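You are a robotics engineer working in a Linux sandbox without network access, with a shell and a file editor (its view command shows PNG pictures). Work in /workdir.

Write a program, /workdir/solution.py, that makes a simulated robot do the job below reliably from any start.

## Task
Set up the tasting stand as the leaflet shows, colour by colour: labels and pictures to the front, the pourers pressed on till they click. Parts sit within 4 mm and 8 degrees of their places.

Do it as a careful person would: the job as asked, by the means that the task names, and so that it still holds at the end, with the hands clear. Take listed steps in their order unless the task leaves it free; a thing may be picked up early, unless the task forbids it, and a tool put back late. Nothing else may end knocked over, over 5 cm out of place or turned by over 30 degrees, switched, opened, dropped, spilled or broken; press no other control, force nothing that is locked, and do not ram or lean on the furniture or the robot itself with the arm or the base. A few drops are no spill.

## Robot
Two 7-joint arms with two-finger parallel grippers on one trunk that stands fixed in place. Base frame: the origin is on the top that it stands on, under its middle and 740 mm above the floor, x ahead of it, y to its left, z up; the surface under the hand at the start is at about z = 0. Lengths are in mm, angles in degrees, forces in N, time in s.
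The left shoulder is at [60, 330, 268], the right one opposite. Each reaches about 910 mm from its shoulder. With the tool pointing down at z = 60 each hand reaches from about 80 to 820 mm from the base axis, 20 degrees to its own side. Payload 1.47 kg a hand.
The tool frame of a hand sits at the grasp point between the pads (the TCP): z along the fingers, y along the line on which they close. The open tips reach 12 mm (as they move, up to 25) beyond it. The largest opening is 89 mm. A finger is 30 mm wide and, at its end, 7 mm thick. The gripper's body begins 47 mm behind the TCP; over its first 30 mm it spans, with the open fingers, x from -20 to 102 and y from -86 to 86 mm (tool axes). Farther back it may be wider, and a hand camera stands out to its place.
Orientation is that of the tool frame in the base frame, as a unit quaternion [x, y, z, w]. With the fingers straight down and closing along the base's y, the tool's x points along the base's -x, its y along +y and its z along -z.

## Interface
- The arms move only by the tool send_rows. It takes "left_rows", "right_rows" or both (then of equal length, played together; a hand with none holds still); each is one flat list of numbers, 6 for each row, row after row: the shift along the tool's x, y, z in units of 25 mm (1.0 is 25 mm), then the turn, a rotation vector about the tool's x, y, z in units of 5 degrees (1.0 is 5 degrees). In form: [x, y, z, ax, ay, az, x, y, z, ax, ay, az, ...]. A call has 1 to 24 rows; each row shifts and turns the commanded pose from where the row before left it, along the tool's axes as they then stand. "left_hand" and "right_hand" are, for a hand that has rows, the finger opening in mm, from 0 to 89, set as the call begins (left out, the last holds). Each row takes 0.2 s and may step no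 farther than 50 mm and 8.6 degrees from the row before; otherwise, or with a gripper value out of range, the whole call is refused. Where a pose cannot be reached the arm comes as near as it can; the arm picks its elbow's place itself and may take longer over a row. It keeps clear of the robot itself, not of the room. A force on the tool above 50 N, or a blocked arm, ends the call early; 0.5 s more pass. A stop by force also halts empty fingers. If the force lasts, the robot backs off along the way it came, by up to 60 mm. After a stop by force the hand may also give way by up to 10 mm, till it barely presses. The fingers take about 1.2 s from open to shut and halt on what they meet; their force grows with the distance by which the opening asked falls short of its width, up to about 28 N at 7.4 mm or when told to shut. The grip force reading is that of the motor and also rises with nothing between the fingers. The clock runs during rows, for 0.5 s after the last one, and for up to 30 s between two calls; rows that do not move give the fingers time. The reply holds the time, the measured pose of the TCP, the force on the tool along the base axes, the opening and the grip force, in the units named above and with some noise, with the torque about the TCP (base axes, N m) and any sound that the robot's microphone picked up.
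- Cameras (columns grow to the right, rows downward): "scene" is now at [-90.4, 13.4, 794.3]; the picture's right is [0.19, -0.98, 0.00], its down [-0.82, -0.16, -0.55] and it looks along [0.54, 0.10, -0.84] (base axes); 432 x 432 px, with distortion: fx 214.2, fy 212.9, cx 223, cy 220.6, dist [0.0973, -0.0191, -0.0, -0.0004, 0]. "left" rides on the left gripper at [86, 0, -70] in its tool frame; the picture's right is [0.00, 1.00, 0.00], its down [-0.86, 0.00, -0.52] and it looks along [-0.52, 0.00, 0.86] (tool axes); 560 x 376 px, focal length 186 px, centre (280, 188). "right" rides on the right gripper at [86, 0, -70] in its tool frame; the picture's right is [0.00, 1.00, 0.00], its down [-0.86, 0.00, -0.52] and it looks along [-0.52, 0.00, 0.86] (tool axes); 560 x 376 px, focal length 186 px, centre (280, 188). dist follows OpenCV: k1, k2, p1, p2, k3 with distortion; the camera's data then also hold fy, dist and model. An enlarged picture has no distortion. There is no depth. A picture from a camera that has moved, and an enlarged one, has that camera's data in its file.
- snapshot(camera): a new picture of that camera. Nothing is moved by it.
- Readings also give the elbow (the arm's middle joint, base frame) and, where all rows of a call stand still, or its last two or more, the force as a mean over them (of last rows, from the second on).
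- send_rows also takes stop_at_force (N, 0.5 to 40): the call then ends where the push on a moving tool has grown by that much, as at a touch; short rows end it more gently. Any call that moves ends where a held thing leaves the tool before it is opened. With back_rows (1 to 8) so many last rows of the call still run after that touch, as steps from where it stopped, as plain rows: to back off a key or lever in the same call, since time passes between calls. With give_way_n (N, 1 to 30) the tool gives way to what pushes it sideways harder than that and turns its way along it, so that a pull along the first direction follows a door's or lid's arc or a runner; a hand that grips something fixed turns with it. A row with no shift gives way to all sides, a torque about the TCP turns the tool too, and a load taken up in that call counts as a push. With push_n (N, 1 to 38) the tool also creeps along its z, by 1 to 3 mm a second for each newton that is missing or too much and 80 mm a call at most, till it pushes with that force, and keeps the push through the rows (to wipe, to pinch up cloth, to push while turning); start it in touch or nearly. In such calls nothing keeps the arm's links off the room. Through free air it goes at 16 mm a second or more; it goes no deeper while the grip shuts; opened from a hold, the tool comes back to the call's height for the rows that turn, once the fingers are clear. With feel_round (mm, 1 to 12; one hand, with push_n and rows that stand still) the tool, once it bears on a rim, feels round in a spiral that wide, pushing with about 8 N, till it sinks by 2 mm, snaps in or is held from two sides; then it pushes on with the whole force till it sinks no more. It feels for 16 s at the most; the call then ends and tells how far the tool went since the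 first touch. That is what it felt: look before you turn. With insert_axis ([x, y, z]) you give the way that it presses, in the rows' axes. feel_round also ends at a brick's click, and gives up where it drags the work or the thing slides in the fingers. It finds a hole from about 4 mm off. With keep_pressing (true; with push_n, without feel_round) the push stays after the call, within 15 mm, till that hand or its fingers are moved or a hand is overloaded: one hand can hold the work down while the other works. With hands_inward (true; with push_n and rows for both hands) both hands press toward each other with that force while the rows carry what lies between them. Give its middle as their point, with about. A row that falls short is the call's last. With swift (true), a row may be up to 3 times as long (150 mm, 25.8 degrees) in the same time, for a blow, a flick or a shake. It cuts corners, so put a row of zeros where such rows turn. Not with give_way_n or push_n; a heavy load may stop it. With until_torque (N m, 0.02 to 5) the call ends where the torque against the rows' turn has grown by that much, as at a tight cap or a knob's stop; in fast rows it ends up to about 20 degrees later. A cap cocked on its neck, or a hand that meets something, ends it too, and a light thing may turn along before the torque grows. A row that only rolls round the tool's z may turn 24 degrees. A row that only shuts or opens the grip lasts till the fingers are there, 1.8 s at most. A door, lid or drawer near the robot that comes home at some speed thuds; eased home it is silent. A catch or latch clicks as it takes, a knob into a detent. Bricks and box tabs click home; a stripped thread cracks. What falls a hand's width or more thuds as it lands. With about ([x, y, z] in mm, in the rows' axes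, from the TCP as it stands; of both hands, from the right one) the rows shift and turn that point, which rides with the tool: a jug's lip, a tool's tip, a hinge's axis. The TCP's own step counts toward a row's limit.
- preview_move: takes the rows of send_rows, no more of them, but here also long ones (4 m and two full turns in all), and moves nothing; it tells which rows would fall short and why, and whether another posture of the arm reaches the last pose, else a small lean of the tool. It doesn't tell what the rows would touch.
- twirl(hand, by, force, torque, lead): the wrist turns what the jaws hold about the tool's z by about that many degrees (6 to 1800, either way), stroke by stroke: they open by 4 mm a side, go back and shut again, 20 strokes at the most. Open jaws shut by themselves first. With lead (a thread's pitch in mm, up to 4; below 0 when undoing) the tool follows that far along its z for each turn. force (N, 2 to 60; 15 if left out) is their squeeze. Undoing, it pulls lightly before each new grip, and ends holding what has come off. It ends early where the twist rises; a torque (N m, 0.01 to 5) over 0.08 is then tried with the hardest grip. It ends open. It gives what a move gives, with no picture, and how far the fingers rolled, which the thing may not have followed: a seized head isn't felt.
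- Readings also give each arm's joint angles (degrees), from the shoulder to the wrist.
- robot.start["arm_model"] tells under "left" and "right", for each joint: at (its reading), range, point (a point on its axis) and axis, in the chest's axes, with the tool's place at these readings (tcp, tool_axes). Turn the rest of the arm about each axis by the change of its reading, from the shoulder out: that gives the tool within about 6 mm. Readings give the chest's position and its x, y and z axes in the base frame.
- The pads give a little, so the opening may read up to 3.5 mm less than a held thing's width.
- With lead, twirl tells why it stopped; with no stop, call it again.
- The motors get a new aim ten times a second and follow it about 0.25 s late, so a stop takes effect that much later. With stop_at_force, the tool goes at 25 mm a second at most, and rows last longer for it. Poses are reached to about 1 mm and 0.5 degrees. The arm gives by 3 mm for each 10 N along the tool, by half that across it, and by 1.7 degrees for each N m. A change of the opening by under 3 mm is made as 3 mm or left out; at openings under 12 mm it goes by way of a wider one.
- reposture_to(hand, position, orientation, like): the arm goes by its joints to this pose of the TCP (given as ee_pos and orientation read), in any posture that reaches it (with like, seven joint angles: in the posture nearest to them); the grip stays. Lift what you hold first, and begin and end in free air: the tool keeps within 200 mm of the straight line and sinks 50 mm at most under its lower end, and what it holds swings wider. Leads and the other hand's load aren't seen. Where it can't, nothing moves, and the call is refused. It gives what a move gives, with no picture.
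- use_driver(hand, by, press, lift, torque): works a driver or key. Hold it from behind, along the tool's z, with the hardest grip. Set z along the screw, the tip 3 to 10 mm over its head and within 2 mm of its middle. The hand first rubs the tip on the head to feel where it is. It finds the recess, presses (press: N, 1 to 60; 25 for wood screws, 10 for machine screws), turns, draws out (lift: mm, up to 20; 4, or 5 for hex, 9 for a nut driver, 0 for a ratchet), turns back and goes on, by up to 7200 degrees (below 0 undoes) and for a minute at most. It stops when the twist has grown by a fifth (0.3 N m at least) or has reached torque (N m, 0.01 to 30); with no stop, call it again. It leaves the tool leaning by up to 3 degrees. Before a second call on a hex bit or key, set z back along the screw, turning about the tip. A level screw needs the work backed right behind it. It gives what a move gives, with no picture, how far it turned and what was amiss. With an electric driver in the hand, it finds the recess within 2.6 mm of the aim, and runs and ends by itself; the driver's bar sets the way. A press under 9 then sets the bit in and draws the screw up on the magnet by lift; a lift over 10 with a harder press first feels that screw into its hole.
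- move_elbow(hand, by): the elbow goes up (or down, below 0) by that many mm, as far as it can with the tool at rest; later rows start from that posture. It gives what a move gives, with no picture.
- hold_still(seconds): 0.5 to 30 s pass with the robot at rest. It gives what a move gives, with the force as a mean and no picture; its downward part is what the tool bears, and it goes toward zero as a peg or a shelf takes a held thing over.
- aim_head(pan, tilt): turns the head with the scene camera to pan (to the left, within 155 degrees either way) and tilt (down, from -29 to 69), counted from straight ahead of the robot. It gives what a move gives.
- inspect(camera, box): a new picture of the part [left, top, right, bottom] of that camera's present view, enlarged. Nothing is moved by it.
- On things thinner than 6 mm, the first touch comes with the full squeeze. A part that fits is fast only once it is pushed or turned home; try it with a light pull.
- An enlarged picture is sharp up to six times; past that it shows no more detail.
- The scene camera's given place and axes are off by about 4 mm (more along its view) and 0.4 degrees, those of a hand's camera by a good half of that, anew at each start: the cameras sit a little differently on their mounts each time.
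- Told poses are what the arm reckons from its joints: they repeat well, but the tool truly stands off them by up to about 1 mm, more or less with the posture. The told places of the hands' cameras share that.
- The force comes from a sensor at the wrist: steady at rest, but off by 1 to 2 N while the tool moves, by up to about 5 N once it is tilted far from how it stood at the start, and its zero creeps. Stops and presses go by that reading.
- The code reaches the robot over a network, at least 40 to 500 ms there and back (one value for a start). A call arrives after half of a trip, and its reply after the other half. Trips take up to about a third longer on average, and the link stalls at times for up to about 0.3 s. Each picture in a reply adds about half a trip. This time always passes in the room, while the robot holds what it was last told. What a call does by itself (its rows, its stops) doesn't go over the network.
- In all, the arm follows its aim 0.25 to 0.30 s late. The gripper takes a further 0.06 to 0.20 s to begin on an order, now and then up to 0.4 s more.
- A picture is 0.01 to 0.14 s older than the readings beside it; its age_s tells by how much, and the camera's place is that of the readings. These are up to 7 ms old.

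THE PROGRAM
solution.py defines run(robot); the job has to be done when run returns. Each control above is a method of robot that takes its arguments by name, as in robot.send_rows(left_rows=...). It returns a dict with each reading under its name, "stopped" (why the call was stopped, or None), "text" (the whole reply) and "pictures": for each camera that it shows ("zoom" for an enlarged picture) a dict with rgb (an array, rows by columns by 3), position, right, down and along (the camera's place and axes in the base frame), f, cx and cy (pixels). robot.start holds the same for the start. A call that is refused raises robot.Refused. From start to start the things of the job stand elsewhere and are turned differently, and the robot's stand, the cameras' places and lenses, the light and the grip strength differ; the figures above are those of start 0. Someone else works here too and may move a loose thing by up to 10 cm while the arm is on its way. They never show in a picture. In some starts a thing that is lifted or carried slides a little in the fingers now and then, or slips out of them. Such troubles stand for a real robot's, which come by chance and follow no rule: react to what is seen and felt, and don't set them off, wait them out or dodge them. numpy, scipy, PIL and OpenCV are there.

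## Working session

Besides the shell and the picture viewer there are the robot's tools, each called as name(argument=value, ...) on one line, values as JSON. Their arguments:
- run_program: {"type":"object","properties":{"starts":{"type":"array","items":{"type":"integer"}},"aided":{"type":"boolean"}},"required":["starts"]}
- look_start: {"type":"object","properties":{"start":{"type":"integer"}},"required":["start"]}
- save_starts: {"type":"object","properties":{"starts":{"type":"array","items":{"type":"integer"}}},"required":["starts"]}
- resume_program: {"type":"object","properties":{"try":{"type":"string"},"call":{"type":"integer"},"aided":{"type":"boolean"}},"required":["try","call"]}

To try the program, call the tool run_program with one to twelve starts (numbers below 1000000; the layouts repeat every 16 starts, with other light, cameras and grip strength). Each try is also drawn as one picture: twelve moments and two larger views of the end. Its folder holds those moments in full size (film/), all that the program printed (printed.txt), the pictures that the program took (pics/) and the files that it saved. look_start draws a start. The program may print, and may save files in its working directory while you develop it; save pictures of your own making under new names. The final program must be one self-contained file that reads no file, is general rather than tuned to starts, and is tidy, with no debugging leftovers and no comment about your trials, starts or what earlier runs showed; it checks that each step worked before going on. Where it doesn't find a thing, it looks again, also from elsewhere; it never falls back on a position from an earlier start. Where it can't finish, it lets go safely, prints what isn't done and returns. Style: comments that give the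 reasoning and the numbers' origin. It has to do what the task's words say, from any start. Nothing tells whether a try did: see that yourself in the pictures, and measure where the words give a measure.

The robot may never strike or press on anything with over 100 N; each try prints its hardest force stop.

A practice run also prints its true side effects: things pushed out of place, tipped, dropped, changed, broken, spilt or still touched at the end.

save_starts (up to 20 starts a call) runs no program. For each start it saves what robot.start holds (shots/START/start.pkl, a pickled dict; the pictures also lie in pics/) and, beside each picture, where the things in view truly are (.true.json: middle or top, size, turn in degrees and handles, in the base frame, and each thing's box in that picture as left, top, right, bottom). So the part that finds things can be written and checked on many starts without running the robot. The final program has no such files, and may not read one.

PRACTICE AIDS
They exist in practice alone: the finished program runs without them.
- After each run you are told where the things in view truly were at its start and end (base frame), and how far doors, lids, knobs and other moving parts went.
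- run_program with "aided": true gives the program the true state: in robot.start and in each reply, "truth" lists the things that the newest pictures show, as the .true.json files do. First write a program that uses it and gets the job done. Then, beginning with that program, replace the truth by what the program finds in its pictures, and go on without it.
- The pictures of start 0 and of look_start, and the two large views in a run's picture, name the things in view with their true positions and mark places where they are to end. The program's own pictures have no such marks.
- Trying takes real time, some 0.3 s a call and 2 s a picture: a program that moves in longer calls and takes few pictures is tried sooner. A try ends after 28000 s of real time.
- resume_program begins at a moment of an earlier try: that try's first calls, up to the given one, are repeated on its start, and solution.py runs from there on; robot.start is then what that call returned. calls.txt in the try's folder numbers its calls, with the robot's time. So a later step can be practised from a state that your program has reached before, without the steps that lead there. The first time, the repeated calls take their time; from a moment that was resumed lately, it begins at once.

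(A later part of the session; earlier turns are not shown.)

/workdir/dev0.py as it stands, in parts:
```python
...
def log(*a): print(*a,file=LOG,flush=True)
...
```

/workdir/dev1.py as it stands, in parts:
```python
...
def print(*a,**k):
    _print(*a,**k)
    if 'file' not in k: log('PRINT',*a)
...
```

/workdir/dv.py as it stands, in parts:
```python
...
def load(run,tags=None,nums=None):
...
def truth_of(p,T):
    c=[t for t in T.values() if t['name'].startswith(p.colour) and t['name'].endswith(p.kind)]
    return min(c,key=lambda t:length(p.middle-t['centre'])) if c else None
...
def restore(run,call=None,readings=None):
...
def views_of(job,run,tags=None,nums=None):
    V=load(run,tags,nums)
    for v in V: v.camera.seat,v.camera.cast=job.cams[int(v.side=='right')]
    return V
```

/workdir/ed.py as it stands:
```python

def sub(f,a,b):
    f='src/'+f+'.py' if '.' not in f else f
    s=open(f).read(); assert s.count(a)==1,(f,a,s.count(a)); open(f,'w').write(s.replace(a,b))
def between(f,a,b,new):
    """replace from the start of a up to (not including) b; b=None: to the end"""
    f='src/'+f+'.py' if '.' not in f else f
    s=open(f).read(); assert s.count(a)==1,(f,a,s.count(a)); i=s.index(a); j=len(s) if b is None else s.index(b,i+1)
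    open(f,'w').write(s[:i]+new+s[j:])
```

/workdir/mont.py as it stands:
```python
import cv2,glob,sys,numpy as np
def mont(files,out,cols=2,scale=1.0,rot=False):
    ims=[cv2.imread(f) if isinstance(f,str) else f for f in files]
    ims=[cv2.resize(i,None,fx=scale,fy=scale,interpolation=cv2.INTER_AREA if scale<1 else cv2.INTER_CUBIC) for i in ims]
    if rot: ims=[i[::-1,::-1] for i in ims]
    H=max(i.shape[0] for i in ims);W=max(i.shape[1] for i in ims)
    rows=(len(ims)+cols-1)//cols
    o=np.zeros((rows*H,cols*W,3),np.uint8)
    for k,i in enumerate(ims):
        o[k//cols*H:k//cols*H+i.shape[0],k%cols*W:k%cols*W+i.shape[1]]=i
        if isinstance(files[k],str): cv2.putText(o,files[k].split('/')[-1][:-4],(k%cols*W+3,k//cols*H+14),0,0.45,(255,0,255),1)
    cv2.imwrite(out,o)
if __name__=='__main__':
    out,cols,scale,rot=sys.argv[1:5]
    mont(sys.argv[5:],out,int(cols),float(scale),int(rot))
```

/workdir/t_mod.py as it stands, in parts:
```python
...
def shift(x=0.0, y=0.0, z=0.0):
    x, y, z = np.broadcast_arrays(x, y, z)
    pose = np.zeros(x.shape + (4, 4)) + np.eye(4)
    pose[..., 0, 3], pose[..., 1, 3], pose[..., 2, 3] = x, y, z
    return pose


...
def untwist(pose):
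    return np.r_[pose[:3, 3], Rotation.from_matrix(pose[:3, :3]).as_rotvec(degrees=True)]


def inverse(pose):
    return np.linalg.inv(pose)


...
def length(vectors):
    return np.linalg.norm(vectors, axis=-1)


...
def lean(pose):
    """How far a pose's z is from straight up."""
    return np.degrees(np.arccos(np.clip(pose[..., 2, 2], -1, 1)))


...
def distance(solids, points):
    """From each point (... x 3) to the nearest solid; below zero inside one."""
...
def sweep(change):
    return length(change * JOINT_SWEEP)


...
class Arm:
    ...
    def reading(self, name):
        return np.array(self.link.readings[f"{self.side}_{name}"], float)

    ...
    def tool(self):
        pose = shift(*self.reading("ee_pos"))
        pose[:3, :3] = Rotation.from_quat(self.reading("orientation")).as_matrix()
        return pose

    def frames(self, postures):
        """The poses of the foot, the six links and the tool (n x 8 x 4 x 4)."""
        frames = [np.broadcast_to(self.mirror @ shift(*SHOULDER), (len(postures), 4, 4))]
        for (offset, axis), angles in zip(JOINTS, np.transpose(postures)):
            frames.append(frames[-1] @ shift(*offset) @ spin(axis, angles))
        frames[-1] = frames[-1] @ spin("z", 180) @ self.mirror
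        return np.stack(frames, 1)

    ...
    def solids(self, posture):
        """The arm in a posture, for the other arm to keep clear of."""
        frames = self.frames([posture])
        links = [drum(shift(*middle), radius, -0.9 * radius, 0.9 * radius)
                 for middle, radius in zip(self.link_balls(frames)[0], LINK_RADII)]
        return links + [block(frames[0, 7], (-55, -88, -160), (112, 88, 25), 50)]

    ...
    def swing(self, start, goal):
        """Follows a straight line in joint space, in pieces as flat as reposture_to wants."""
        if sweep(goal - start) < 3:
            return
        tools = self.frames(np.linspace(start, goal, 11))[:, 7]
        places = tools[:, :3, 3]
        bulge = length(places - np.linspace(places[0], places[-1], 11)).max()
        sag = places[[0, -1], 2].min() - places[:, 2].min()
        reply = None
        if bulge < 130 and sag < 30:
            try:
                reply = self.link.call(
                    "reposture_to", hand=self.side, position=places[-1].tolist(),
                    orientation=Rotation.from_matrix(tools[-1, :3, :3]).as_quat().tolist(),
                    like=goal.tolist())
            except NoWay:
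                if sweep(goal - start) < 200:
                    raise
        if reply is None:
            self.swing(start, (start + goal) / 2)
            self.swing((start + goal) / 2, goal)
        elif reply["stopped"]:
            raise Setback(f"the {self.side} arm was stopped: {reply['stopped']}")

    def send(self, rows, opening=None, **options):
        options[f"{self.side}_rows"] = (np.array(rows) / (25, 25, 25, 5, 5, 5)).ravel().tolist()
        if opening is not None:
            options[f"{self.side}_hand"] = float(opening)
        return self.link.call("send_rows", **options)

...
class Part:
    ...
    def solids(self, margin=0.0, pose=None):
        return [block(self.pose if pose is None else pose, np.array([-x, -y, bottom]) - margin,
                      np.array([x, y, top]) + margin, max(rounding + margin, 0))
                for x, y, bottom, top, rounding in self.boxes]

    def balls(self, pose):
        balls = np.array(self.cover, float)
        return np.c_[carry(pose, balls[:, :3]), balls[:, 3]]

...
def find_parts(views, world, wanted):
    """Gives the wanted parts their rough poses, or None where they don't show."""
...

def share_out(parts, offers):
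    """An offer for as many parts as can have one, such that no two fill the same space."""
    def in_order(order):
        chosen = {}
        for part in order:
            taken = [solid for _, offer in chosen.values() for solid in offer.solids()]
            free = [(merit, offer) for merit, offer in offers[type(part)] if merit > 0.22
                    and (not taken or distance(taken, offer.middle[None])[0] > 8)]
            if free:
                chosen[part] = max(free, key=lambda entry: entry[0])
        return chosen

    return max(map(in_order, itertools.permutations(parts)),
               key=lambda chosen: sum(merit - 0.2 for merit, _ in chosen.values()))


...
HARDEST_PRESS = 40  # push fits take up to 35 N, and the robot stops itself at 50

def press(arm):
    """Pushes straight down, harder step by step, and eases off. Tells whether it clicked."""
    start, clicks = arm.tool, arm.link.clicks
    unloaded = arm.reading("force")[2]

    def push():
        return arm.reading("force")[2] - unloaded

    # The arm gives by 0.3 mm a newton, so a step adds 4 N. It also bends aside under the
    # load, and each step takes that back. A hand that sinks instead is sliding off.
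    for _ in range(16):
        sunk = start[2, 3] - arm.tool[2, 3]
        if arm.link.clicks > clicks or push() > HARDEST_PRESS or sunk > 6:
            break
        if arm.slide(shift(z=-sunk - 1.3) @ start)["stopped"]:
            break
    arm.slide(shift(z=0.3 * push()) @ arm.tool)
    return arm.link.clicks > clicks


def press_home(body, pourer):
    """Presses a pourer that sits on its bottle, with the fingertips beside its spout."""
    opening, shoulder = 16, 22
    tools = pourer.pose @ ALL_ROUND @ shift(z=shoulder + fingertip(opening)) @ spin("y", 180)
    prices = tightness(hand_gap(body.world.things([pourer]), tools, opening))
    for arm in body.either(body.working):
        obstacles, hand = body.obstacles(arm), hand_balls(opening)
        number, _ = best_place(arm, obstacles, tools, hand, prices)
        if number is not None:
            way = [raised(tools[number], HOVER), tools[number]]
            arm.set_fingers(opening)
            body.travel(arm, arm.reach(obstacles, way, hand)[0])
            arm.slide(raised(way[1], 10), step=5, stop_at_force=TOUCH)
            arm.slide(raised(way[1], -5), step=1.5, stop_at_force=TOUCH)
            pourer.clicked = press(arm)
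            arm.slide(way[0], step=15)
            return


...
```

```bash
cd /workdir && sed -n 300,392p src/c_view.py; cat lg.py fe.py rs.py dv.py sv.py; ls runs | tail -30
```

```text
def ring(radius, z, count=32):
    angles = np.radians(np.arange(count) * 360 / count)
    return np.c_[radius * np.cos(angles), radius * np.sin(angles), np.full(count, z)]


def oblong(half_x, half_y, z, rounding=0.0):
    """The corners of a level rectangle, counterclockwise; rounded ones in three steps."""
    if not rounding:
        return np.array([(half_x, half_y, z), (-half_x, half_y, z),
                         (-half_x, -half_y, z), (half_x, -half_y, z)])
    arcs = ring(rounding, 0, 12)[(np.arange(4)[:, None] * 3 + np.arange(4)) % 12]
    return (oblong(half_x - rounding, half_y - rounding, z)[:, None] + arcs).reshape(-1, 3)


def trace(loop, step, eye=None):
    """Points along a closed line and its directions there, evenly spaced as seen from an eye."""
    sides = np.roll(loop, -1, 0) - loop
    lengths = length(sides if eye is None else np.cross(sides, unit(loop - eye))) + 1e-6
    ends = np.cumsum(lengths)
    marks = np.arange(step / 2, ends[-1], step)
    side = np.searchsorted(ends, marks)
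    share = 1 - (ends[side] - marks) / lengths[side]
    return np.c_[loop[side] + sides[side] * share[:, None], unit(sides[side])]


def silhouette(corners_, view, pose, step):
    """The outline of a convex body in a view, traced in the body's own axes."""
    hull = cv2.convexHull(view.pixels(carry(pose, corners_)).astype(np.float32), returnPoints=False)
    return trace(corners_[hull[:, 0]], step, carry(inverse(pose), [view.eye]))


class EdgeProbe:
    """The edges that a view shows near some lines of a model.

    Through each traced point a short probe is laid, across the line and the sight. Where the
    picture changes most along it is an edge. Given a material, edges that have it on the
    inside alone are preferred.
    """

    def __init__(self, view, pose, traced, reach, material=None, screens=()):
        points, along = carry(pose, traced[:, :3]), traced[:, 3:] @ pose[:3, :3].T
        across = unit(np.cross(along, points - view.eye))
        seen = view.at(view.seen, points + np.array([-2, 2])[:, None, None] * across).min(0) > 0
        seen[seen] = view.sees(points[seen], screens)
        self.view, self.points, self.across = view, points[seen], across[seen]
        self.offsets = np.linspace(-reach, reach, 51)
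        self.strength = np.zeros((seen.sum(), len(self.offsets)))
        self.pixel = carry(inverse(view.pose), self.points)[:, 2:] / view.lens[0, 0]    # in mm
        if not seen.any():
            return
        probes = self.points[:, None] + self.across[:, None] * self.offsets[:, None]
        profile = np.mean([
            cv2.remap(view.contrast, view.pixels(probes + along[seen, None] * aside).astype("f4"),
                      None, cv2.INTER_CUBIC, borderMode=cv2.BORDER_REPLICATE)
            for aside in (-1, -0.5, 0, 0.5, 1)], 0)
        slope = gaussian_filter1d(profile, 1, axis=1, order=1)
        change = length(slope) * self.pixel / (self.offsets[1] - self.offsets[0])
        peak = (change[:, 1:-1] > change[:, :-2]) & (change[:, 1:-1] >= change[:, 2:])
        # The grain of a picture makes changes of up to about 0.015 a pixel.
        self.strength[:, 1:-1] = peak * (change ** 2 / (change ** 2 + 0.03 ** 2))[:, 1:-1]
        if material:
            aside = (self.across * (0.5 + 2 * self.pixel))[:, None]
            within, beyond = (view.at(view.shows(material), probes + way * aside) for way in (-1, 1))
            self.strength *= 0.15 + 0.85 * (within - beyond).clip(0)

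    def levers(self, frame):
        """How far each point moves along its probe as a frame shifts and turns in its own axes."""
        turning = np.radians(np.cross(self.points - frame[:3, 3], self.across))
        return np.c_[self.across @ frame[:3, :3], turning @ frame[:3, :3]]


def fit_edges(probes_at, pose, freedom, reaches=(6, 3), pivot=np.eye(4), seats=()):
    """Draws a model onto the edges near it. Returns its pose and the share of it that fits.

    probes_at(pose, reach) lays the probes. freedom is how far the pose may be off: three
    shifts and three turns of the pivot, a frame that is given in the model's axes. The seats
    of the cameras that are named are corrected along with it.
    """
    first = pose @ pivot
    for reach in reaches:
        probes = [probe for probe in probes_at(pose, reach) if len(probe.points)]
        if not probes:
            return pose, 0.0
        frame = pose @ pivot
        levers = np.concatenate([
            np.hstack([probe.levers(frame)] + [-probe.levers(probe.view.pose)
                                               * (probe.view.camera is camera) for camera in seats])
            for probe in probes])
        spreads = np.r_[freedom, SEAT_ERROR * len(seats)] + 1e-4
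        so_far = np.concatenate([untwist(inverse(first) @ frame)]
                                + [untwist(camera.seat) for camera in seats])
import sys,re
run=sys.argv[1]; pat=sys.argv[2] if len(sys.argv)>2 else None
L=open(f'runs/{run}/log.txt').read().split('\n')
on=pat is None
for l in L:
    if l.startswith('=== ') and pat: on=bool(re.search(pat,l))
    if not on: continue
    if pat is None and (re.match(r'\d+ \d+\.\d ',l) or l.startswith(('view','left_','right_','chest','head pan','clock','prints'))): continue
    l=re.sub(r'np\.float\d+\(([-\d.e]+)\)',lambda m:'%.2f'%float(m.group(1)),l)
    l=l.replace('reposture_to','rp').replace('send_rows','sr').replace('(left hand): the force on the tool changed by as much as was asked','touch').replace('(right hand): the force on the tool changed by as much as was asked','touch')
    l=re.sub(r'; the commanded.*','',l); l=re.sub(r' +',' ',l).replace(', ',',').replace('-0. ','0 ').replace('-0.]','0]').replace(' 0. ',' 0 ')
    if l.startswith(('left_','right_','chest','head pan','clock')): continue
    print(l[:220])
from dv import *
import sys
np.set_printoptions(suppress=True,precision=0,linewidth=200)
for run in sys.argv[1:]:
    job=restore(run); T=pickle.load(open(f'runs/{run}/views/019.pkl','rb'))['truth']
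    for p in job.world.parts:
        if p.pose is None: print(run,p,'missing'); continue
        t=truth_of(p,T)
        if t and length(p.middle-t['centre'])>3: print(run,p,p.middle,lean(p.pose).round(),t['centre'],t['tilt'],np.round(p.debug,2).tolist())
# usage: rs.py RUN CALL ATTEMPTS [extra.py]  -> solution.py that goes on from a saved state
import sys,base64,os
run,call,n=sys.argv[1],int(sys.argv[2]),int(sys.argv[3])
os.system('./b.sh')
st=base64.b64encode(open(f'runs/{run}/views/state{call:04d}.pk','rb').read()).decode()
src=''.join(open(f).read() for f in('t_mod.py','dev0.py','dev1.py'))+f'''
import base64
def restored(robot):
    st=pickle.loads(base64.b64decode("{st}")); job=Job(robot); NC[0]={call}
    job.world.__dict__.update(st['world'])
    job.world.parts=[globals()[k](d['colour']) for k,d in st['parts']]
    for p,(k,d) in zip(job.world.parts,st['parts']): p.__dict__.update(d)
    for c,(seat,cast) in zip(job.body.cameras.values(),st['cams']): c.seat,c.cast=seat,cast
    job.left,job.right=job.body.arms
    job.body.working={{'left':job.left,'right':job.right}}.get(st['working'])
    return job
class Enough(Exception): pass
_run=run
def run(robot):
    job=restored(robot); left=[{n}]
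    Lookout.find_surroundings=Lookout.survey=lambda self:None
    _attempt=Job.attempt
    def attempt(self,part):
        if not left[0]: raise Enough
        left[0]-=1; _attempt(self,part)
    Job.attempt=attempt
    try: job.work(); job.body.withdraw()
    except Enough: pass
    print('undone',[str(p) for p in job.world.parts if not p.column])
'''+''.join(open(f).read() for f in sys.argv[4:])
open('solution.py','w').write(src)
import pickle,time,json,glob,numpy as np,cv2
from t_mod import *
from mont import mont
class FakeRobot: pass
def start_views(s):
    r=FakeRobot(); r.start=pickle.load(open(f'shots/{s}/start.pkl','rb')); L=Link(r); V=[]
    for side in ('left','right'):
        c=Camera(Arm(L,side)); v=View(c,r.start['pictures'][side]); c.learn_cast([v]); V.append(v)
    return V
def xyy(T): return [round(float(x),1) for x in (T[0,3],T[1,3],bearing(T[1,0],T[0,0]))]
def draw(im,v,solid,col):
    C=corners(solid)
    for i in range(8):
        for j in range(i):
            if bin(i^j).count('1')==1:
                P=np.linspace(C[i],C[j],40); ok=carry(inverse(v.pose),P)[:,2]>15; u=v.pixels(P)
                if ok.sum()>1: cv2.polylines(im,[np.int32(u[ok]*8)],False,col,1,cv2.LINE_AA,3)
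def load(run,tags=None,nums=None):
    V=[]; cams={}
    for f in sorted(glob.glob(f'runs/{run}/views/*.pkl')):
        n=int(f[-7:-4])
        if nums is not None and n not in nums: continue
        d=pickle.load(open(f,'rb'))
        if tags and not any(t in d['tag'] for t in tags): continue
        r=FakeRobot(); r.start=d['readings']; arm=Arm(Link(r),d['side'])
        c=cams.setdefault(d['side'],Camera(arm)); c.arm=arm; c.cast=d['cast']; c.seat=d['seat']
        v=View(c,{**d['picture'],'rgb':cv2.imdecode(d['picture']['rgb'],1)}); v.tag=d['tag']; v.truth=d['truth']; v.number=n; v.side=d['side']; v.arm=arm; V.append(v)
    return V
def true_part(t):
    n=t['name']; cls={'bottle':Bottle,'cup':Cup,'pourer':Pourer,'tile':Tile}.get(n.split()[-1])
    if cls: return cls(n.split()[0],shift(*t['centre'])@spin('z',t['yaw'])@spin('y',t.get('tilt',0) or 0)@shift(z=-cls.height/2))
def flat(t): return shift(*t['centre'][:2])@spin('z',t['yaw'])
def bgr(v): return v.rgb[...,::-1].copy()
RUNS={2:'011_start2',**{s:f'012_start{s}' for s in (0,3,5,6,9,10,15)}}
def recast(V):
    for side in('left','right'):
        W=[v for v in V if v.side==side]
        if W:
            W[0].camera.learn_cast([v for v in W if v.tag in('survey','room','stand')] or W)
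            for v in W: v.maps.clear()
PAL={'yellow':(0,255,255),'orange':(0,100,255),'green':(0,255,0),'blue':(255,160,0),'oak':(30,60,110),'pine':(150,190,210),'grey':(128,128,128),'navy':(160,0,0)}
def classes(v):
    im=sum(v.shows(k)[...,None]*np.array(c) for k,c in PAL.items()); b=v.shows('black')[...,None]
    return (im*(1-0.6*b)+0.6*b*np.array([255,0,255])).astype(np.uint8)
def calibrated(s,tags):
    c=pickle.load(open('cal.pkl','rb'))[s]; V=load(RUNS[s],tags)
    for v in V:
        i=int(v.side=='right'); v.camera.seat=c['seats'][i]; v.camera.cast=c['casts'][i]
    return V,c
def part_of(v):
    x,y=map(float,v.tag.split()[-2:])
    return min((p for p in map(true_part,v.truth.values()) if p),key=lambda p:length(p.middle[:2]-(x,y)))
def rect(v,pose,xr,zr,k=8,g=5):
    x=np.arange(xr[0],xr[1],1/k); z=np.arange(zr[1],zr[0],-1/k); X,Z=np.meshgrid(x,z)
    P=carry(pose,np.stack([X,0*X,Z],-1).reshape(-1,3)); q=v.pixels(P).reshape(*X.shape,2).astype('f4')
    im=cv2.remap(bgr(v),q,None,cv2.INTER_CUBIC); im=(255*(im/255.)**0.75).astype(np.uint8); ov=im.copy()
    for a in range(-200,200,g):
        c=(0,0,255) if a%(2*g)==0 else (255,200,0)
        cv2.line(ov,(int((a-xr[0])*k),0),(int((a-xr[0])*k),9999),c,1); y=int((zr[1]-a)*k); cv2.line(ov,(0,y),(9999,y),c,1)
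        if a%(2*g)==0: cv2.putText(im,str(a),(2,y-2),0,0.4,(0,0,255)); cv2.putText(im,str(a),(int((a-xr[0])*k)+2,12),0,0.4,(0,0,255))
    return cv2.addWeighted(im,0.78,ov,0.22,0)
def facing(v,pose):
    e=carry(inverse(pose),[v.eye])[0]; return pose@spin('z',bearing(e[1],e[0])+90), e
def make_world(c):
    w=World(); w.room,w.stand,w.boards,w.leaflet=c['room'],c['stand'],c['boards'],c['leaflet']; w.surveyed=True
    w.parts=[k(c) for k in (Bottle,Cup,Tile) for c in COLOURS]+[Pourer('black') for _ in range(4)]
    for p,T in zip(w.parts,c.get('parts',[])): p.pose=T
    return w
def all_truth(s): return pickle.load(open(sorted(glob.glob(f'runs/{RUNS[s]}/views/*.pkl'))[-1],'rb'))['truth']
def truth_of(p,T):
    c=[t for t in T.values() if t['name'].startswith(p.colour) and t['name'].endswith(p.kind)]
    return min(c,key=lambda t:length(p.middle-t['centre'])) if c else None
import t_mod
t_mod.log=lambda*a:None
def restore(run,call=None,readings=None):
    fs=sorted(glob.glob(f'runs/{run}/views/state*.pk')); f=fs[0] if call is None else [f for f in fs if int(f[-7:-3])<=call][-1]
    st=pickle.load(open(f,'rb')); r=FakeRobot(); r.start=st.get('readings') or pickle.load(open(f'runs/{run}/views/019.pkl','rb'))['readings']; job=Job(r)
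    job.world.__dict__.update(st['world'])
    job.world.parts=[globals()[k](d['colour']) for k,d in st['parts']]
    for p,(k,d) in zip(job.world.parts,st['parts']): p.__dict__.update(d)
    for c,(seat,cast) in zip(job.body.cameras.values(),st['cams']): c.seat,c.cast=seat,cast
    job.left,job.right=job.body.arms
    job.body.working={'left':job.left,'right':job.right}.get(st['working']); job.cams=st['cams']
    return job
def views_of(job,run,tags=None,nums=None):
    V=load(run,tags,nums)
    for v in V: v.camera.seat,v.camera.cast=job.cams[int(v.side=='right')]
    return V
import sys,pickle,cv2
from mont import mont
run=sys.argv[1]; cols=int(sys.argv[2]); ims=[]
for n in sys.argv[3:]:
    d=pickle.load(open(f'runs/{run}/views/{int(n):03d}.pkl','rb')); im=cv2.imdecode(d['picture']['rgb'],1)[...,::-1]
    im=cv2.resize(im,(560,376),interpolation=cv2.INTER_AREA); cv2.putText(im,n+' '+d['tag'],(3,14),0,0.45,(255,0,255),1); ims.append(im)
mont(ims,'v/a.png',cols,0.85 if cols>2 else 1)
012_start6
012_start9
013_start1
013_start3
014_start1
014_start3
015_start1
015_start3
016_start4
016_start7
016_start8
017_start4
018_start7
019_start4
020_start4
021_start11
021_start12
021_start13
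021_start14
021_start2
021_start4
021_start6
021_start7
sim0
sim10
sim15
sim2
sim5
sim6
sim9
```

```bash
cd /workdir && cp -r src /tmp/src_bak1 && grep -n "heard" runs/021_start12/log.txt runs/021_start4/log.txt runs/021_start7/log.txt | cut -c1-150; n=$(grep -n "heard: snap" runs/021_start12/log.txt | head -1 | cut -d: -f1); sed -n "$((n-90)),$((n+8))p" runs/021_start12/log.txt | grep -v "^ *off" | sed 's/\[-\?[0-9]*, -\?[0-9]*, -\?[0-9]*, [-0-9, ]*\]//; s/send_rows//' | cut -c1-140
```

```text
runs/021_start12/log.txt:440:   >> heard: snap Fz 28.3
runs/021_start12/log.txt:516:   >> heard: snap Fz 26.0
runs/021_start12/log.txt:644:   >> heard: snap Fz 29.2
runs/021_start12/log.txt:717:   >> heard: snap Fz 21.6
runs/021_start4/log.txt:544:   >> heard: snap Fz 21.7
runs/021_start4/log.txt:617:   >> heard: snap Fz 19.2
runs/021_start4/log.txt:684:   >> heard: snap Fz 23.0
runs/021_start4/log.txt:773:   >> heard: snap Fz 17.6
runs/021_start7/log.txt:367:   >> heard: snap Fz 23.3
runs/021_start7/log.txt:431:   >> heard: snap Fz 18.4
runs/021_start7/log.txt:501:   >> heard: snap Fz 25.5
runs/021_start7/log.txt:579:   >> heard: snap Fz 28.0
view 67 look_in_hand blue bottle
inhand 0.57 0.58 [-0.  -0.1  0.   0.   0.2 -0. ]
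  held err [-0.1  0.  -0.7] tilt 0/0 yaw -70/-70
265 530.4  left [410.0, -5.3, 131.5] F [-0.1, 0.3, -1.3] w 36.0 25.1  {} 
266 535.8  left [410.0, -4.9, 100.3] F [-0.2, 0.5, -1.3] w 36.0 24.7  {'stop_at_force': 4} stopped in row 22 (left hand): the force on the t
short -0.3
267 537.3  left [409.7, -5.6, 100.2] F [0.0, 0.5, 0.6] w 45.2 0.1  {'left_hand': 45.0} 
268 539.5  left [409.8, -4.9, 180.2] F [0.4, 0.7, 0.4] w 45.2 0.1  {} 
view 68 set_in blue bottle
placed 0.66 [-0.6 -0.6  0.3 -0.   0.   0.3]
  set err [0.1 0.1 0.3] tilt 0/0 yaw -70/-70
270 546.3 reposture_to left [301.1, 141.8, 255.1] F [0.3, 0.5, 0.6] w 45.2 0.0  dq 1 
view 69 inspect 
inspect yellow bottle 0.65 0.074 0.43
inspect orange bottle 0.64 0.068 0.41
272 548.9 reposture_to left [330.5, 36.4, 250.4] F [0.0, 0.6, 0.7] w 45.2 0.1  dq 0 
view 70 inspect 
inspect green bottle 0.61 0.064 0.32
inspect blue bottle 0.58 0.079 0.35
unseen
=== advance black pourer call 273 view 71 cpu 167
274 553.8 reposture_to left [363.0, -168.0, 130.4] F [0.1, 0.7, 0.6] w 45.2 0.1  dq 0 
view 71 study black pourer
276 558.2 reposture_to left [359.0, -169.4, 130.6] F [-0.6, 0.3, 0.5] w 45.2 0.1  dq 1 
view 72 study black pourer
study black pourer 0.72 (np.float64(0.7151372314769783), np.float64(0.5982355828512119))
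  studied err [-0.8 -0.3 -0.2] tilt 0/0 yaw 4/-95
  plan left cost 1.9 w 28 open 46 tilt 0 tcp [-0.  0. 28.] goal [363. 127. 126.] lean 0
278 561.4  left [359.3, -170.1, 131.2] F [-0.1, 0.1, 0.7] w 45.2 0.1  {'left_hand': 46.0} 
279 566.2 reposture_to left [361.2, -168.4, 109.6] F [0.0, 0.4, 0.9] w 45.2 0.1  dq 1 
view 73 glance 
gone [(0.37, 'blue bottle'), (0.57, 'black pourer'), (0.6, 'black pourer')] 7
view 74 take black pourer
hover 0.71 [ 0.4  0.   0.  -0.  -0.  -0. ]
282 569.1  left [361.5, -168.3, 94.1] F [-0.1, 0.4, 0.9] w 45.2 0.1  {} 
283 572.5  left [361.9, -168.6, 37.6] F [0.1, 0.5, 1.0] w 45.2 0.1  {'stop_at_force': 8} 
284 574.3  left [361.8, -168.6, 37.5] F [0.0, 0.4, 1.0] w 27.6 20.7  {'left_hand': 22.0} 
285 576.0  left [361.8, -168.6, 37.5] F [-0.1, 0.6, 1.1] w 27.6 27.3  {'left_hand': 19.0} 
286 578.2  left [361.3, -167.9, 109.6] F [0.0, 0.5, 0.7] w 27.6 27.0  {} 
287 580.4 reposture_to left [363.6, 127.3, 219.5] F [-0.2, 0.6, 0.6] w 27.6 27.9  dq 1 
view 75 set_in black pourer
stand 0.84 [ 0.  -0.3 -0.  -0.  -0.   0. ]
view 76 set_in black pourer
neck 0.6 [-0.1 -0.3  0.  -0.   0.  -0.1]
290 583.1  left [364.1, 126.5, 191.8] F [-0.1, 0.6, 0.9] w 27.6 27.3  {} 
view 77 look_in_hand black pourer
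inhand 0.69 0.73 [ 0.6 -0.1 -0.2  0.  -1.   0. ]
  held err [-0.3  0.6  0.2] tilt 0/0 yaw -11/-110
292 586.2  left [363.8, 126.1, 174.1] F [-0.1, 0.4, 1.0] w 27.6 27.2  {} 
293 590.1  left [364.0, 126.2, 156.0] F [-0.4, 0.9, 1.5] w 27.6 28.2  {'stop_at_force': 4} stopped in row 15 (left hand): the force on the t
short 1.4
294 591.2  left [364.1, 126.1, 156.0] F [-0.7, 1.1, 3.5] w 27.6 27.7  {} 
295 592.3  left [363.9, 125.7, 156.0] F [-0.2, 1.6, 5.2] w 27.6 27.3  {} 
296 593.6  left [364.8, 126.1, 156.0] F [-1.7, 0.9, 8.8] w 27.6 27.5  {} 
297 594.8  left [364.5, 125.8, 156.0] F [-0.8, 1.8, 10.4] w 27.6 27.0  {} 
298 595.9  left [363.9, 126.0, 155.9] F [-0.5, 1.9, 12.3] w 27.6 27.2  {} 
299 597.0  left [364.5, 125.7, 156.0] F [-1.9, 2.2, 16.1] w 27.6 27.1  {} 
300 598.2  left [364.3, 125.8, 155.9] F [-1.1, 1.9, 17.4] w 27.6 27.4  {} 
301 599.3  left [364.6, 125.8, 155.9] F [-1.7, 2.1, 18.9] w 27.6 27.0  {} 
302 600.4  left [364.6, 126.0, 155.9] F [-1.9, 1.1, 20.6] w 27.6 27.7  {} 
303 601.7  left [364.7, 125.8, 155.5] F [-1.2, 2.0, 23.5] w 27.6 27.8  {} 
304 602.8  left [364.2, 126.0, 155.0] F [0.4, 0.9, 22.9] w 27.6 27.4  {} 
305 604.0  left [364.4, 125.9, 154.4] F [0.5, 1.1, 23.2] w 27.2 27.2  {} 
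306 605.1  left [364.4, 125.8, 154.1] F [0.5, 0.5, 26.1] w 27.2 26.7  {} 
307 606.2  left [364.4, 125.8, 154.0] F [-0.5, 0.9, 28.3] w 27.2 26.5  {} 
308 607.4  left [364.1, 126.2, 152.8] F [-0.2, 0.3, 28.3] w 27.2 27.3  {} 
   >> heard: snap Fz 28.3
309 608.6  left [362.2, 127.4, 153.2] F [2.7, -2.1, 13.7] w 27.2 26.7  {} 
310 610.4  left [361.9, 127.5, 153.1] F [0.0, 0.3, 0.8] w 37.2 0.0  {'left_hand': 37.0} 
311 613.3  left [359.5, 129.7, 224.2] F [-0.1, 0.5, 0.9] w 37.2 0.1  {} 
view 78 set_in black pourer
placed 0.78 [ 0.6 -0.2  0.1 -0.  -0.  -0. ]
```

```bash
cd /workdir && grep -h -B1 "REFUSED" runs/021_start*/log.txt | cut -c1-330 | head -50
```

```text
234 467.7 reposture_to left [511.6, 514.2, 287.1] F [-0.1, 0.6, -0.9] w 36.0 23.2 [-12, -21, -13, 147, -42, 12, 42] dq 1 
REFUSED reposture_to was refused: it found no way there; nothing moved left [ -4.  10. -10. 155.  21. -30.  -5.]
--
      off [ 0.8 -0.8 -0.4]
REFUSED reposture_to was refused: it found no way there; nothing moved right [ 56.   6. -15. 116. -89. -32. -76.]
528 994.5 reposture_to right [315.5, 262.7, 251.2] F [0.5, 0.2, 0.0] w 38.8 27.7 [67, 15, -10, 120, -54, -13, -98] dq 1 
REFUSED reposture_to was refused: it found no way there; nothing moved right [ 56.   6. -15. 116. -89. -32. -76.]
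--
531 1001.1 reposture_to right [379.7, -197.5, 368.1] F [0.4, 0.3, 0.1] w 38.8 27.7 [27, -11, -20, 108, -159, -69, -31] dq 4 
REFUSED reposture_to was refused: it found no way there; nothing moved right [ 33.  -1.   9. 133. -62. -60. -23.]
532 1003.5 reposture_to right [289.5, 40.5, 403.7] F [0.3, 0.2, 0.0] w 38.8 27.2 [37, -6, -11, 120, -111, -64, -27] dq 6 
REFUSED reposture_to was refused: it found no way there; nothing moved right [ 33.  -1.   9. 133. -62. -60. -23.]
--
602 1052.5 reposture_to left [133.2, 227.5, 427.3] F [-0.8, -0.4, -0.1] w 39.5 27.5 [-53, 46, 109, 123, 26, 139, -150] dq 23 
REFUSED reposture_to was refused: it found no way there; nothing moved left [ -2.  23.  63. 103.  -6. 110. -87.]
--
180 373.3 reposture_to left [518.3, 532.6, 97.3] F [-0.1, -0.6, -1.6] w 36.8 25.3 [-67, 14, 39, 133, 35, 25, 35] dq 2 
REFUSED reposture_to was refused: it found no way there; nothing moved left [-43.   2.  15. 167.   3. -34.  -1.]
--
      off [ 0.  -0.6  0.2]
REFUSED reposture_to was refused: it found no way there; nothing moved left [ 85. -10. -89. 130. -21.  97. -15.]
--
486 995.2 reposture_to left [297.2, 424.3, 175.3] F [-1.8, -0.8, 0.7] w 38.8 22.1 [86, -8, -91, 130, -20, 97, -16] dq 2 
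REFUSED reposture_to was refused: it found no way there; nothing moved left [ 136.   22. -105.  105.  -17.  105.  118.]
REFUSED reposture_to was refused: it found no way there; nothing moved left [111.   6. -97. 118. -19. 101.  52.]
487 998.0 reposture_to left [340.4, 394.7, 212.5] F [-2.0, -0.2, 0.4] w 38.8 22.4 [98, -3, -94, 124, -21, 100, 19] dq 1 
REFUSED reposture_to was refused: it found no way there; nothing moved left [111.   6. -97. 118. -19. 101.  52.]
--
      off [-0.3 -0.4 -0.5]
REFUSED reposture_to was refused: it found no way there; nothing moved left [  33.  -44.  -71.  155.  -24.   93. -147.]
--
511 1058.8 reposture_to left [403.7, 437.0, 179.1] F [0.8, 0.3, 0.2] w 38.8 21.6 [50, -48, -49, 159, 102, -34, -83] dq 2 
REFUSED reposture_to was refused: it found no way there; nothing moved left [ 56. -41. -32. 158.  62.  -4. -72.]
```

```bash
cd /workdir && export OMP_NUM_THREADS=1 && cat > t.py <<'E'
from dv import *
import re,glob
job=restore('021_start4')
out=[]
for f in glob.glob('runs/021*/log.txt')+glob.glob('runs/016*/log.txt'):
    q={};w={}
    for l in open(f):
        m=re.match(r'\d+ [\d.]+ (\w+) (left|right) .* w ([\d.]+) ([\d.]+) (\[[-\d, ]+\])',l)
        if m:
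            new=np.array(eval(m[5]),float)
            if m[1]=='reposture_to' and m[2] in q: out.append((0,m[2],q[m[2]],new,float(m[4])))
            q[m[2]]=new; w[m[2]]=float(m[4])
        m=re.match(r'REFUSED.* (left|right) \[(.*)\]',l)
        if m and m[1] in q: out.append((1,m[1],q[m[1]],np.array(m[2].split(),float),w[m[1]]))
R=[]
for ref,side,a,b,w in out:
    arm=getattr(job,side); T=arm.frames(np.linspace(a,b,21))[:,7]
    up=T[:,2,:3]  # up in tool axes
    ang=lambda u,v:np.degrees(np.arccos(np.clip(u@v,-1,1)))
    dev=(ang(up,up[0])+ang(up,up[-1])-ang(up[0],up[-1])).max()
    R.append((ref,w>5,round(dev),round(ang(up[0],up[-1])),round(sweep(b-a))))
print([r for r in R if r[0]])
print(sorted([r for r in R if not r[0] and r[1]],key=lambda r:-r[2])[:25])
E
python t.py
```

```text
[(1, True, 16, 1, 473), (1, True, 0, 35, 470), (1, True, 0, 10, 230), (1, True, 5, 85, 498), (1, True, 1, 44, 271), (1, True, 1, 63, 532), (1, True, 29, 92, 692), (1, True, 32, 92, 681), (1, True, 3, 62, 335), (1, True, 0, 33, 179), (1, True, 59, 86, 794), (1, True, 2, 28, 267), (1, True, 7, 100, 704)]
[(0, True, 68, 1, 1270), (0, True, 68, 1, 1051), (0, True, 34, 90, 556), (0, True, 30, 0, 1362), (0, True, 26, 1, 810), (0, True, 25, 1, 771), (0, True, 24, 1, 869), (0, True, 21, 1, 779), (0, True, 20, 89, 747), (0, True, 16, 87, 1683), (0, True, 15, 1, 752), (0, True, 15, 85, 650), (0, True, 15, 1, 927), (0, True, 14, 1, 982), (0, True, 11, 1, 620), (0, True, 11, 1, 776), (0, True, 11, 12, 1146), (0, True, 10, 1, 646), (0, True, 9, 1, 631), (0, True, 9, 85, 691), (0, True, 9, 0, 720), (0, True, 9, 1, 1007), (0, True, 8, 1, 1090), (0, True, 8, 14, 647), (0, True, 7, 1, 1193)]
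```

```bash
cd /workdir && cat > /tmp/e.py <<'E'
import sys; sys.path.insert(0,'/workdir')
from ed import *
sub('b_arm','if sweep(goal - start) < 200:','if sweep(goal - start) < 50:')
between('e_find','def share_out',None,'''def clash(one, other):
    """Whether two parts would fill some of the same space."""
    return any(distance(a.solids(), np.r_[b.balls(b.pose)[:, :3], [b.middle]]).min() < 3
               for a, b in ((one, other), (other, one)))


def share_out(parts, offers):
    """An offer for as many parts as can have one, such that no two clash."""
    def in_order(order):
        chosen = {}
        for part in order:
            free = [(merit, offer) for merit, offer in offers[type(part)] if merit > 0.22
                    and not any(clash(offer, taken) for _, taken in chosen.values())]
            if free:
                chosen[part] = max(free, key=lambda entry: entry[0])
        return chosen

    return max(map(in_order, itertools.permutations(parts)),
               key=lambda chosen: sum(merit - 0.2 for merit, _ in chosen.values()))


''')
between('i_hand','def press(arm)','def press_home','''def press(arm):
    """Pushes straight down, harder step by step, and eases off. Tells whether it clicked."""
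    start, clicks = arm.tool, arm.link.clicks
    unloaded, asked = arm.reading("force")[2], np.zeros(6)
    # The arm gives by about 0.55 mm a newton, so a step adds under 4 N. It also bends aside
    # under the load, and each step takes that back. A hand that sinks far is sliding off.
    for _ in range(20):
        sunk, push = start[2, 3] - arm.tool[2, 3], arm.reading("force")[2] - unloaded
        if arm.link.clicks > clicks or push > HARDEST_PRESS or sunk > 6:
            break
        step = untwist(inverse(arm.tool) @ shift(z=-sunk - 2) @ start)
        asked += step
        if arm.send([step])["stopped"]:     # the robot has then backed off by itself
            return arm.link.clicks > clicks
    arm.send([(untwist(inverse(start) @ arm.tool) - asked) / 4] * 4)
    return arm.link.clicks > clicks


''')
E
python /tmp/e.py && ./b.sh && export OMP_NUM_THREADS=1 && python fe.py 021_start4 021_start7 021_start12 && cat > t.py <<'E'
from dv import *
import sys
np.set_printoptions(suppress=True,precision=0,linewidth=200)
for run in sys.argv[1:]:
    job=restore(run); V=views_of(job,run,['look_over_table'],range(20)); T=pickle.load(open(f'runs/{run}/views/019.pkl','rb'))['truth']
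    find_parts(V,job.world,job.world.parts)
    for p in job.world.parts:
        if p.pose is None: print(run,p,'missing'); continue
        t=truth_of(p,T)
        if t and length(p.middle-t['centre'])>3: print(run,p,p.middle,lean(p.pose).round(),t['centre'],t['tilt'],np.round(p.debug,2).tolist())
E
echo ---; (python t.py 021_start4 021_start12 & python t.py 021_start7; wait); ./mk.sh t_mod.py dev0.py dev1.py
```

```text
021_start4 black pourer [ 441. -183.   19.] 106.0 [436.0, -181.0, 23.0] 90 [0.76, 0.76, 0.71]
021_start4 green tile [473. 186.   9.] 86.0 [246.0, -186.0, 30.0] 0 [0.49, 0.49, 0.86]
021_start7 orange bottle [502. 469.  15.] 90.0 [527.0, 468.0, 18.0] 90 [0.51, 0.51, 0.26]
021_start12 green bottle [401. 208.  20.] 88.0 [403.0, 206.0, 18.0] 90 [0.78, 0.78, 0.89]
021_start12 black pourer [ 353. -258.   37.] 0.0 [423.0, -264.0, 36.0] 0 [0.71, 0.71, 0.54]
021_start12 green tile [393. 199.  35.] 89.0 [222.0, -156.0, 30.0] 0 [0.46, 0.46, 0.69]
---
021_start7 orange bottle [500. 469.  19.] 93.0 [527.0, 468.0, 18.0] 90 [0.52, 0.52, 0.23]
021_start12 black pourer [ 353. -258.   37.] 0.0 [423.0, -264.0, 36.0] 0 [0.71, 0.71, 0.52]
```

run_program(starts=[2,6,11,13], aided=true)

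```text
start 2: the program ran to its end; ended at 69 s after 41 calls; force stops 0; side effects: none; picture: runs/022_start2/film.png
truly, at the start (base frame, mm): tasting stand middle [287.0, -112.0, 19.0], turned -122.0 degrees; yellow sample bottle middle [241.0, 191.0, 72.0], turned -55.0 degrees; yellow picture tile middle [387.0, -449.0, 30.0], turned -60.0 degrees; orange sample bottle middle [280.0, 334.0, 72.0], turned 54.0 degrees; orange liqueur cup middle [114.0, 129.0, 34.0], turned -15.0 degrees; orange picture tile middle [403.0, -336.0, 30.0], turned -60.0 degrees; green sample bottle middle [352.0, 112.0, 18.0], turned -55.0 degrees; green picture tile middle [342.0, -371.0, 30.0], turned -60.0 degrees; blue sample bottle middle [310.0, 213.0, 72.0], turned 44.0 degrees; blue picture tile middle [448.0, -414.0, 30.0], turned -60.0 degrees; black pourer middle [524.0, -266.0, 36.0], turned -60.0 degrees; black pourer middle [569.0, -344.0, 36.0], turned -60.0 degrees; black pourer middle [438.0, -343.0, 20.0], turned -145.0 degrees; black pourer middle [508.0, -379.0, 36.0], turned -60.0 degrees; pourer board middle [460.0, -355.0, 10.0], turned -60.0 degrees; leaflet middle [556.0, 47.0, 133.0], turned -54.0 degrees
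truly, at the end (base frame, mm): tasting stand middle [287.0, -112.0, 19.0], turned -122.0 degrees; yellow sample bottle middle [241.0, 191.0, 72.0], turned -55.0 degrees; yellow liqueur cup middle [183.0, 145.0, 34.0], turned -57.0 degrees; orange sample bottle middle [280.0, 334.0, 72.0], turned 54.0 degrees; orange liqueur cup middle [114.0, 129.0, 34.0], turned -15.0 degrees; green sample bottle middle [352.0, 112.0, 18.0], turned -55.0 degrees; green liqueur cup middle [157.0, 233.0, 34.0], turned 150.0 degrees; blue sample bottle middle [310.0, 213.0, 72.0], turned 44.0 degrees; blue liqueur cup middle [12.0, 235.0, 18.0], turned -136.0 degrees
the left arm was stopped: stopped (left hand): the arm was blocked (forearm on something outside); the commanded pose is now the measured one
Not done: yellow bottle, orange bottle, green bottle, blue bottle, black pourer, black pourer, black pourer, black pourer, yellow cup, orange cup, green cup, blue cup, yellow tile, orange tile, green tile, blue tile

start 6: the program ran to its end; ended at 1170 s after 675 calls; force stops 0; side effects: none; picture: runs/022_start6/film.png
truly, at the start (base frame, mm): tasting stand middle [261.0, 117.0, 19.0], turned -65.0 degrees; yellow sample bottle middle [319.0, 469.0, 72.0], turned -85.0 degrees; yellow liqueur cup middle [265.0, 332.0, 34.0], turned -158.0 degrees; yellow picture tile middle [165.0, -227.0, 30.0], turned -94.0 degrees; orange sample bottle middle [373.0, 616.0, 18.0], turned -77.0 degrees; orange liqueur cup middle [203.0, 357.0, 34.0], turned -3.0 degrees; orange picture tile middle [241.0, -143.0, 30.0], turned -94.0 degrees; green sample bottle middle [336.0, 364.0, 72.0], turned -86.0 degrees; green liqueur cup middle [372.0, 470.0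, 34.0], turned -174.0 degrees; green picture tile middle [172.0, -138.0, 30.0], turned -94.0 degrees; blue sample bottle middle [522.0, 411.0, 18.0], turned -85.0 degrees; blue picture tile middle [235.0, -232.0, 30.0], turned -94.0 degrees; black pourer middle [364.0, -170.0, 23.0], turned 135.0 degrees; black pourer middle [375.0, -243.0, 36.0], turned -94.0 degrees; black pourer middle [294.0, -163.0, 23.0], turned -43.0 degrees; black pourer middle [305.0, -238.0, 36.0], turned -94.0 degrees
truly, at the end (base frame, mm): tasting stand middle [261.0, 117.0, 19.0], turned -65.0 degrees; yellow sample bottle middle [266.0, 234.0, 77.0], turned -64.0 degrees; yellow liqueur cup middle [212.0, 210.0, 55.0], turned 136.0 degrees; yellow picture tile middle [159.0, 186.0, 47.0], turned -67.0 degrees; orange sample bottle middle [297.0, 171.0, 77.0], turned -66.0 degrees; orange liqueur cup middle [242.0, 146.0, 55.0], turned -107.0 degrees; orange picture tile middle [189.0, 120.0, 47.0], turned -65.0 degrees; green sample bottle middle [326.0, 107.0, 77.0], turned -66.0 degrees; green liqueur cup middle [270.0, 81.0, 55.0], turned -110.0 degrees; green picture tile middle [218.0, 58.0, 47.0], turned -65.0 degrees; blue sample bottle middle [355.0, 43.0, 77.0], turned -66.0 degrees; blue liqueur cup middle [300.0, 19.0, 55.0], turned -98.0 degrees; blue picture tile middle [247.0, -5.0, 47.0], turned -65.0 degrees; black pourer middle [355.0, 43.0, 153.0], turned -80.0 degrees; black pourer middle [326.0, 107.0, 153.0], turned 142.0 degrees; black pourer middle [266.0, 234.0, 153.0], turned 12.0 degrees
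The tasting stand is set up.

start 11: the program ran to its end; ended at 960 s after 596 calls; force stops 0; side effects: none; picture: runs/022_start11/film.png
truly, at the start (base frame, mm): tasting stand middle [343.0, 45.0, 19.0], turned -104.0 degrees; yellow sample bottle middle [404.0, 385.0, 72.0], turned -89.0 degrees; yellow liqueur cup middle [460.0, 366.0, 34.0], turned -94.0 degrees; orange sample bottle middle [493.0, 536.0, 18.0], turned 89.0 degrees; orange liqueur cup middle [205.0, 310.0, 34.0], turned -56.0 degrees; orange picture tile middle [251.0, -202.0, 30.0], turned -85.0 degrees; green sample bottle middle [379.0, 274.0, 72.0], turned -18.0 degrees; green liqueur cup middle [303.0, 388.0, 34.0], turned -87.0 degrees; blue sample bottle middle [448.0, 305.0, 72.0], turned -87.0 degrees; blue liqueur cup middle [151.0, 424.0, 18.0], turned 144.0 degrees; blue picture tile middle [259.0, -292.0, 30.0], turned -85.0 degrees; black pourer middle [390.0, -190.0, 36.0], turned -85.0 degrees; black pourer middle [398.0, -279.0, 36.0], turned -85.0 degrees; black pourer middle [321.0, -196.0, 36.0], turned -85.0 degrees; black pourer middle [329.0, -286.0, 36.0], turned -85.0 degrees; leaflet middle [587.0, 24.0, 133.0], turned -88.0 degrees
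truly, at the end (base frame, mm): tasting stand middle [343.0, 45.0, 19.0], turned -104.0 degrees; yellow sample bottle middle [422.0, 133.0, 77.0], turned -104.0 degrees; yellow liqueur cup middle [362.0, 148.0, 55.0], turned 149.0 degrees; yellow picture tile middle [306.0, 161.0, 47.0], turned -104.0 degrees; orange sample bottle middle [404.0, 66.0, 77.0], turned -105.0 degrees; orange liqueur cup middle [346.0, 80.0, 55.0], turned -172.0 degrees; orange picture tile middle [289.0, 95.0, 47.0], turned -104.0 degrees; green sample bottle middle [388.0, -3.0, 77.0], turned -104.0 degrees; green liqueur cup middle [329.0, 11.0, 55.0], turned 147.0 degrees; green picture tile middle [272.0, 27.0, 47.0], turned -104.0 degrees; blue sample bottle middle [369.0, -69.0, 77.0], turned -103.0 degrees; blue liqueur cup middle [312.0, -55.0, 55.0], turned 18.0 degrees; blue picture tile middle [255.0, -41.0, 47.0], turned -104.0 degrees; black pourer middle [388.0, -3.0, 153.0], turned -139.0 degrees; black pourer middle [404.0, 66.0, 153.0], turned 52.0 degrees; black pourer middle [369.0, -69.0, 153.0], turned 69.0 degrees
The tasting stand is set up.

start 13: the program ran to its end; ended at 1390 s after 744 calls; force stops 0; side effects: none; picture: runs/022_start13/film.png
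truly, at the start (base frame, mm): tasting stand middle [320.0, 105.0, 19.0], turned 103.0 degrees; yellow picture tile middle [218.0, -271.0, 30.0], turned -74.0 degrees; orange sample bottle middle [526.0, 446.0, 18.0], turned -97.0 degrees; orange liqueur cup middle [278.0, 334.0, 34.0], turned -17.0 degrees; orange picture tile middle [261.0, -166.0, 30.0], turned -74.0 degrees; green sample bottle middle [243.0, 473.0, 72.0], turned -50.0 degrees; green liqueur cup middle [386.0, 365.0, 34.0], turned 22.0 degrees; green picture tile middle [194.0, -184.0, 30.0], turned -74.0 degrees; blue sample bottle middle [248.0, 395.0, 72.0], turned 138.0 degrees; blue picture tile middle [286.0, -252.0, 30.0], turned -74.0 degrees; black pourer middle [396.0, -128.0, 36.0], turned -74.0 degrees; black pourer middle [420.0, -215.0, 36.0], turned -74.0 degrees; black pourer middle [329.0, -147.0, 36.0], turned -74.0 degrees; black pourer middle [353.0, -233.0, 36.0], turned -74.0 degrees; leaflet middle [551.0, 60.0, 133.0], turned -81.0 degrees; pourer board middle [312.0, -198.0, 10.0], turned -74.0 degrees
truly, at the end (base frame, mm): tasting stand middle [320.0, 105.0, 19.0], turned 103.0 degrees; yellow sample bottle middle [290.0, -10.0, 77.0], turned 102.0 degrees; yellow picture tile middle [406.0, 16.0, 47.0], turned 103.0 degrees; orange sample bottle middle [275.0, 59.0, 77.0], turned 102.0 degrees; orange liqueur cup middle [334.0, 72.0, 55.0], turned 98.0 degrees; orange picture tile middle [391.0, 85.0, 47.0], turned 103.0 degrees; green sample bottle middle [261.0, 127.0, 77.0], turned 103.0 degrees; green liqueur cup middle [318.0, 141.0, 55.0], turned 159.0 degrees; green picture tile middle [375.0, 153.0, 47.0], turned 103.0 degrees; blue sample bottle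 middle [244.0, 195.0, 77.0], turned 102.0 degrees; blue liqueur cup middle [303.0, 208.0, 55.0], turned 163.0 degrees; blue picture tile middle [359.0, 220.0, 47.0], turned 102.0 degrees; black pourer middle [244.0, 195.0, 153.0], turned -154.0 degrees; black pourer middle [290.0, -10.0, 153.0], turned 115.0 degrees; black pourer middle [261.0, 127.0, 153.0], turned -118.0 degrees; black pourer middle [275.0, 59.0, 153.0], turned -66.0 degrees
the yellow cup has slipped out of the fingers
the left arm was stopped: stopped (left hand): the held thing left the tool; the commanded pose is now the measured one
no hand can get at the yellow cup
no hand can get at the yellow cup
no hand can get at the yellow cup
no hand can get at the yellow cup
no hand can get at the yellow cup
no hand can get at the yellow cup
no hand can get at the yellow cup
no hand can get at the yellow cup
no hand can get at the yellow cup
Not done: yellow cup
```

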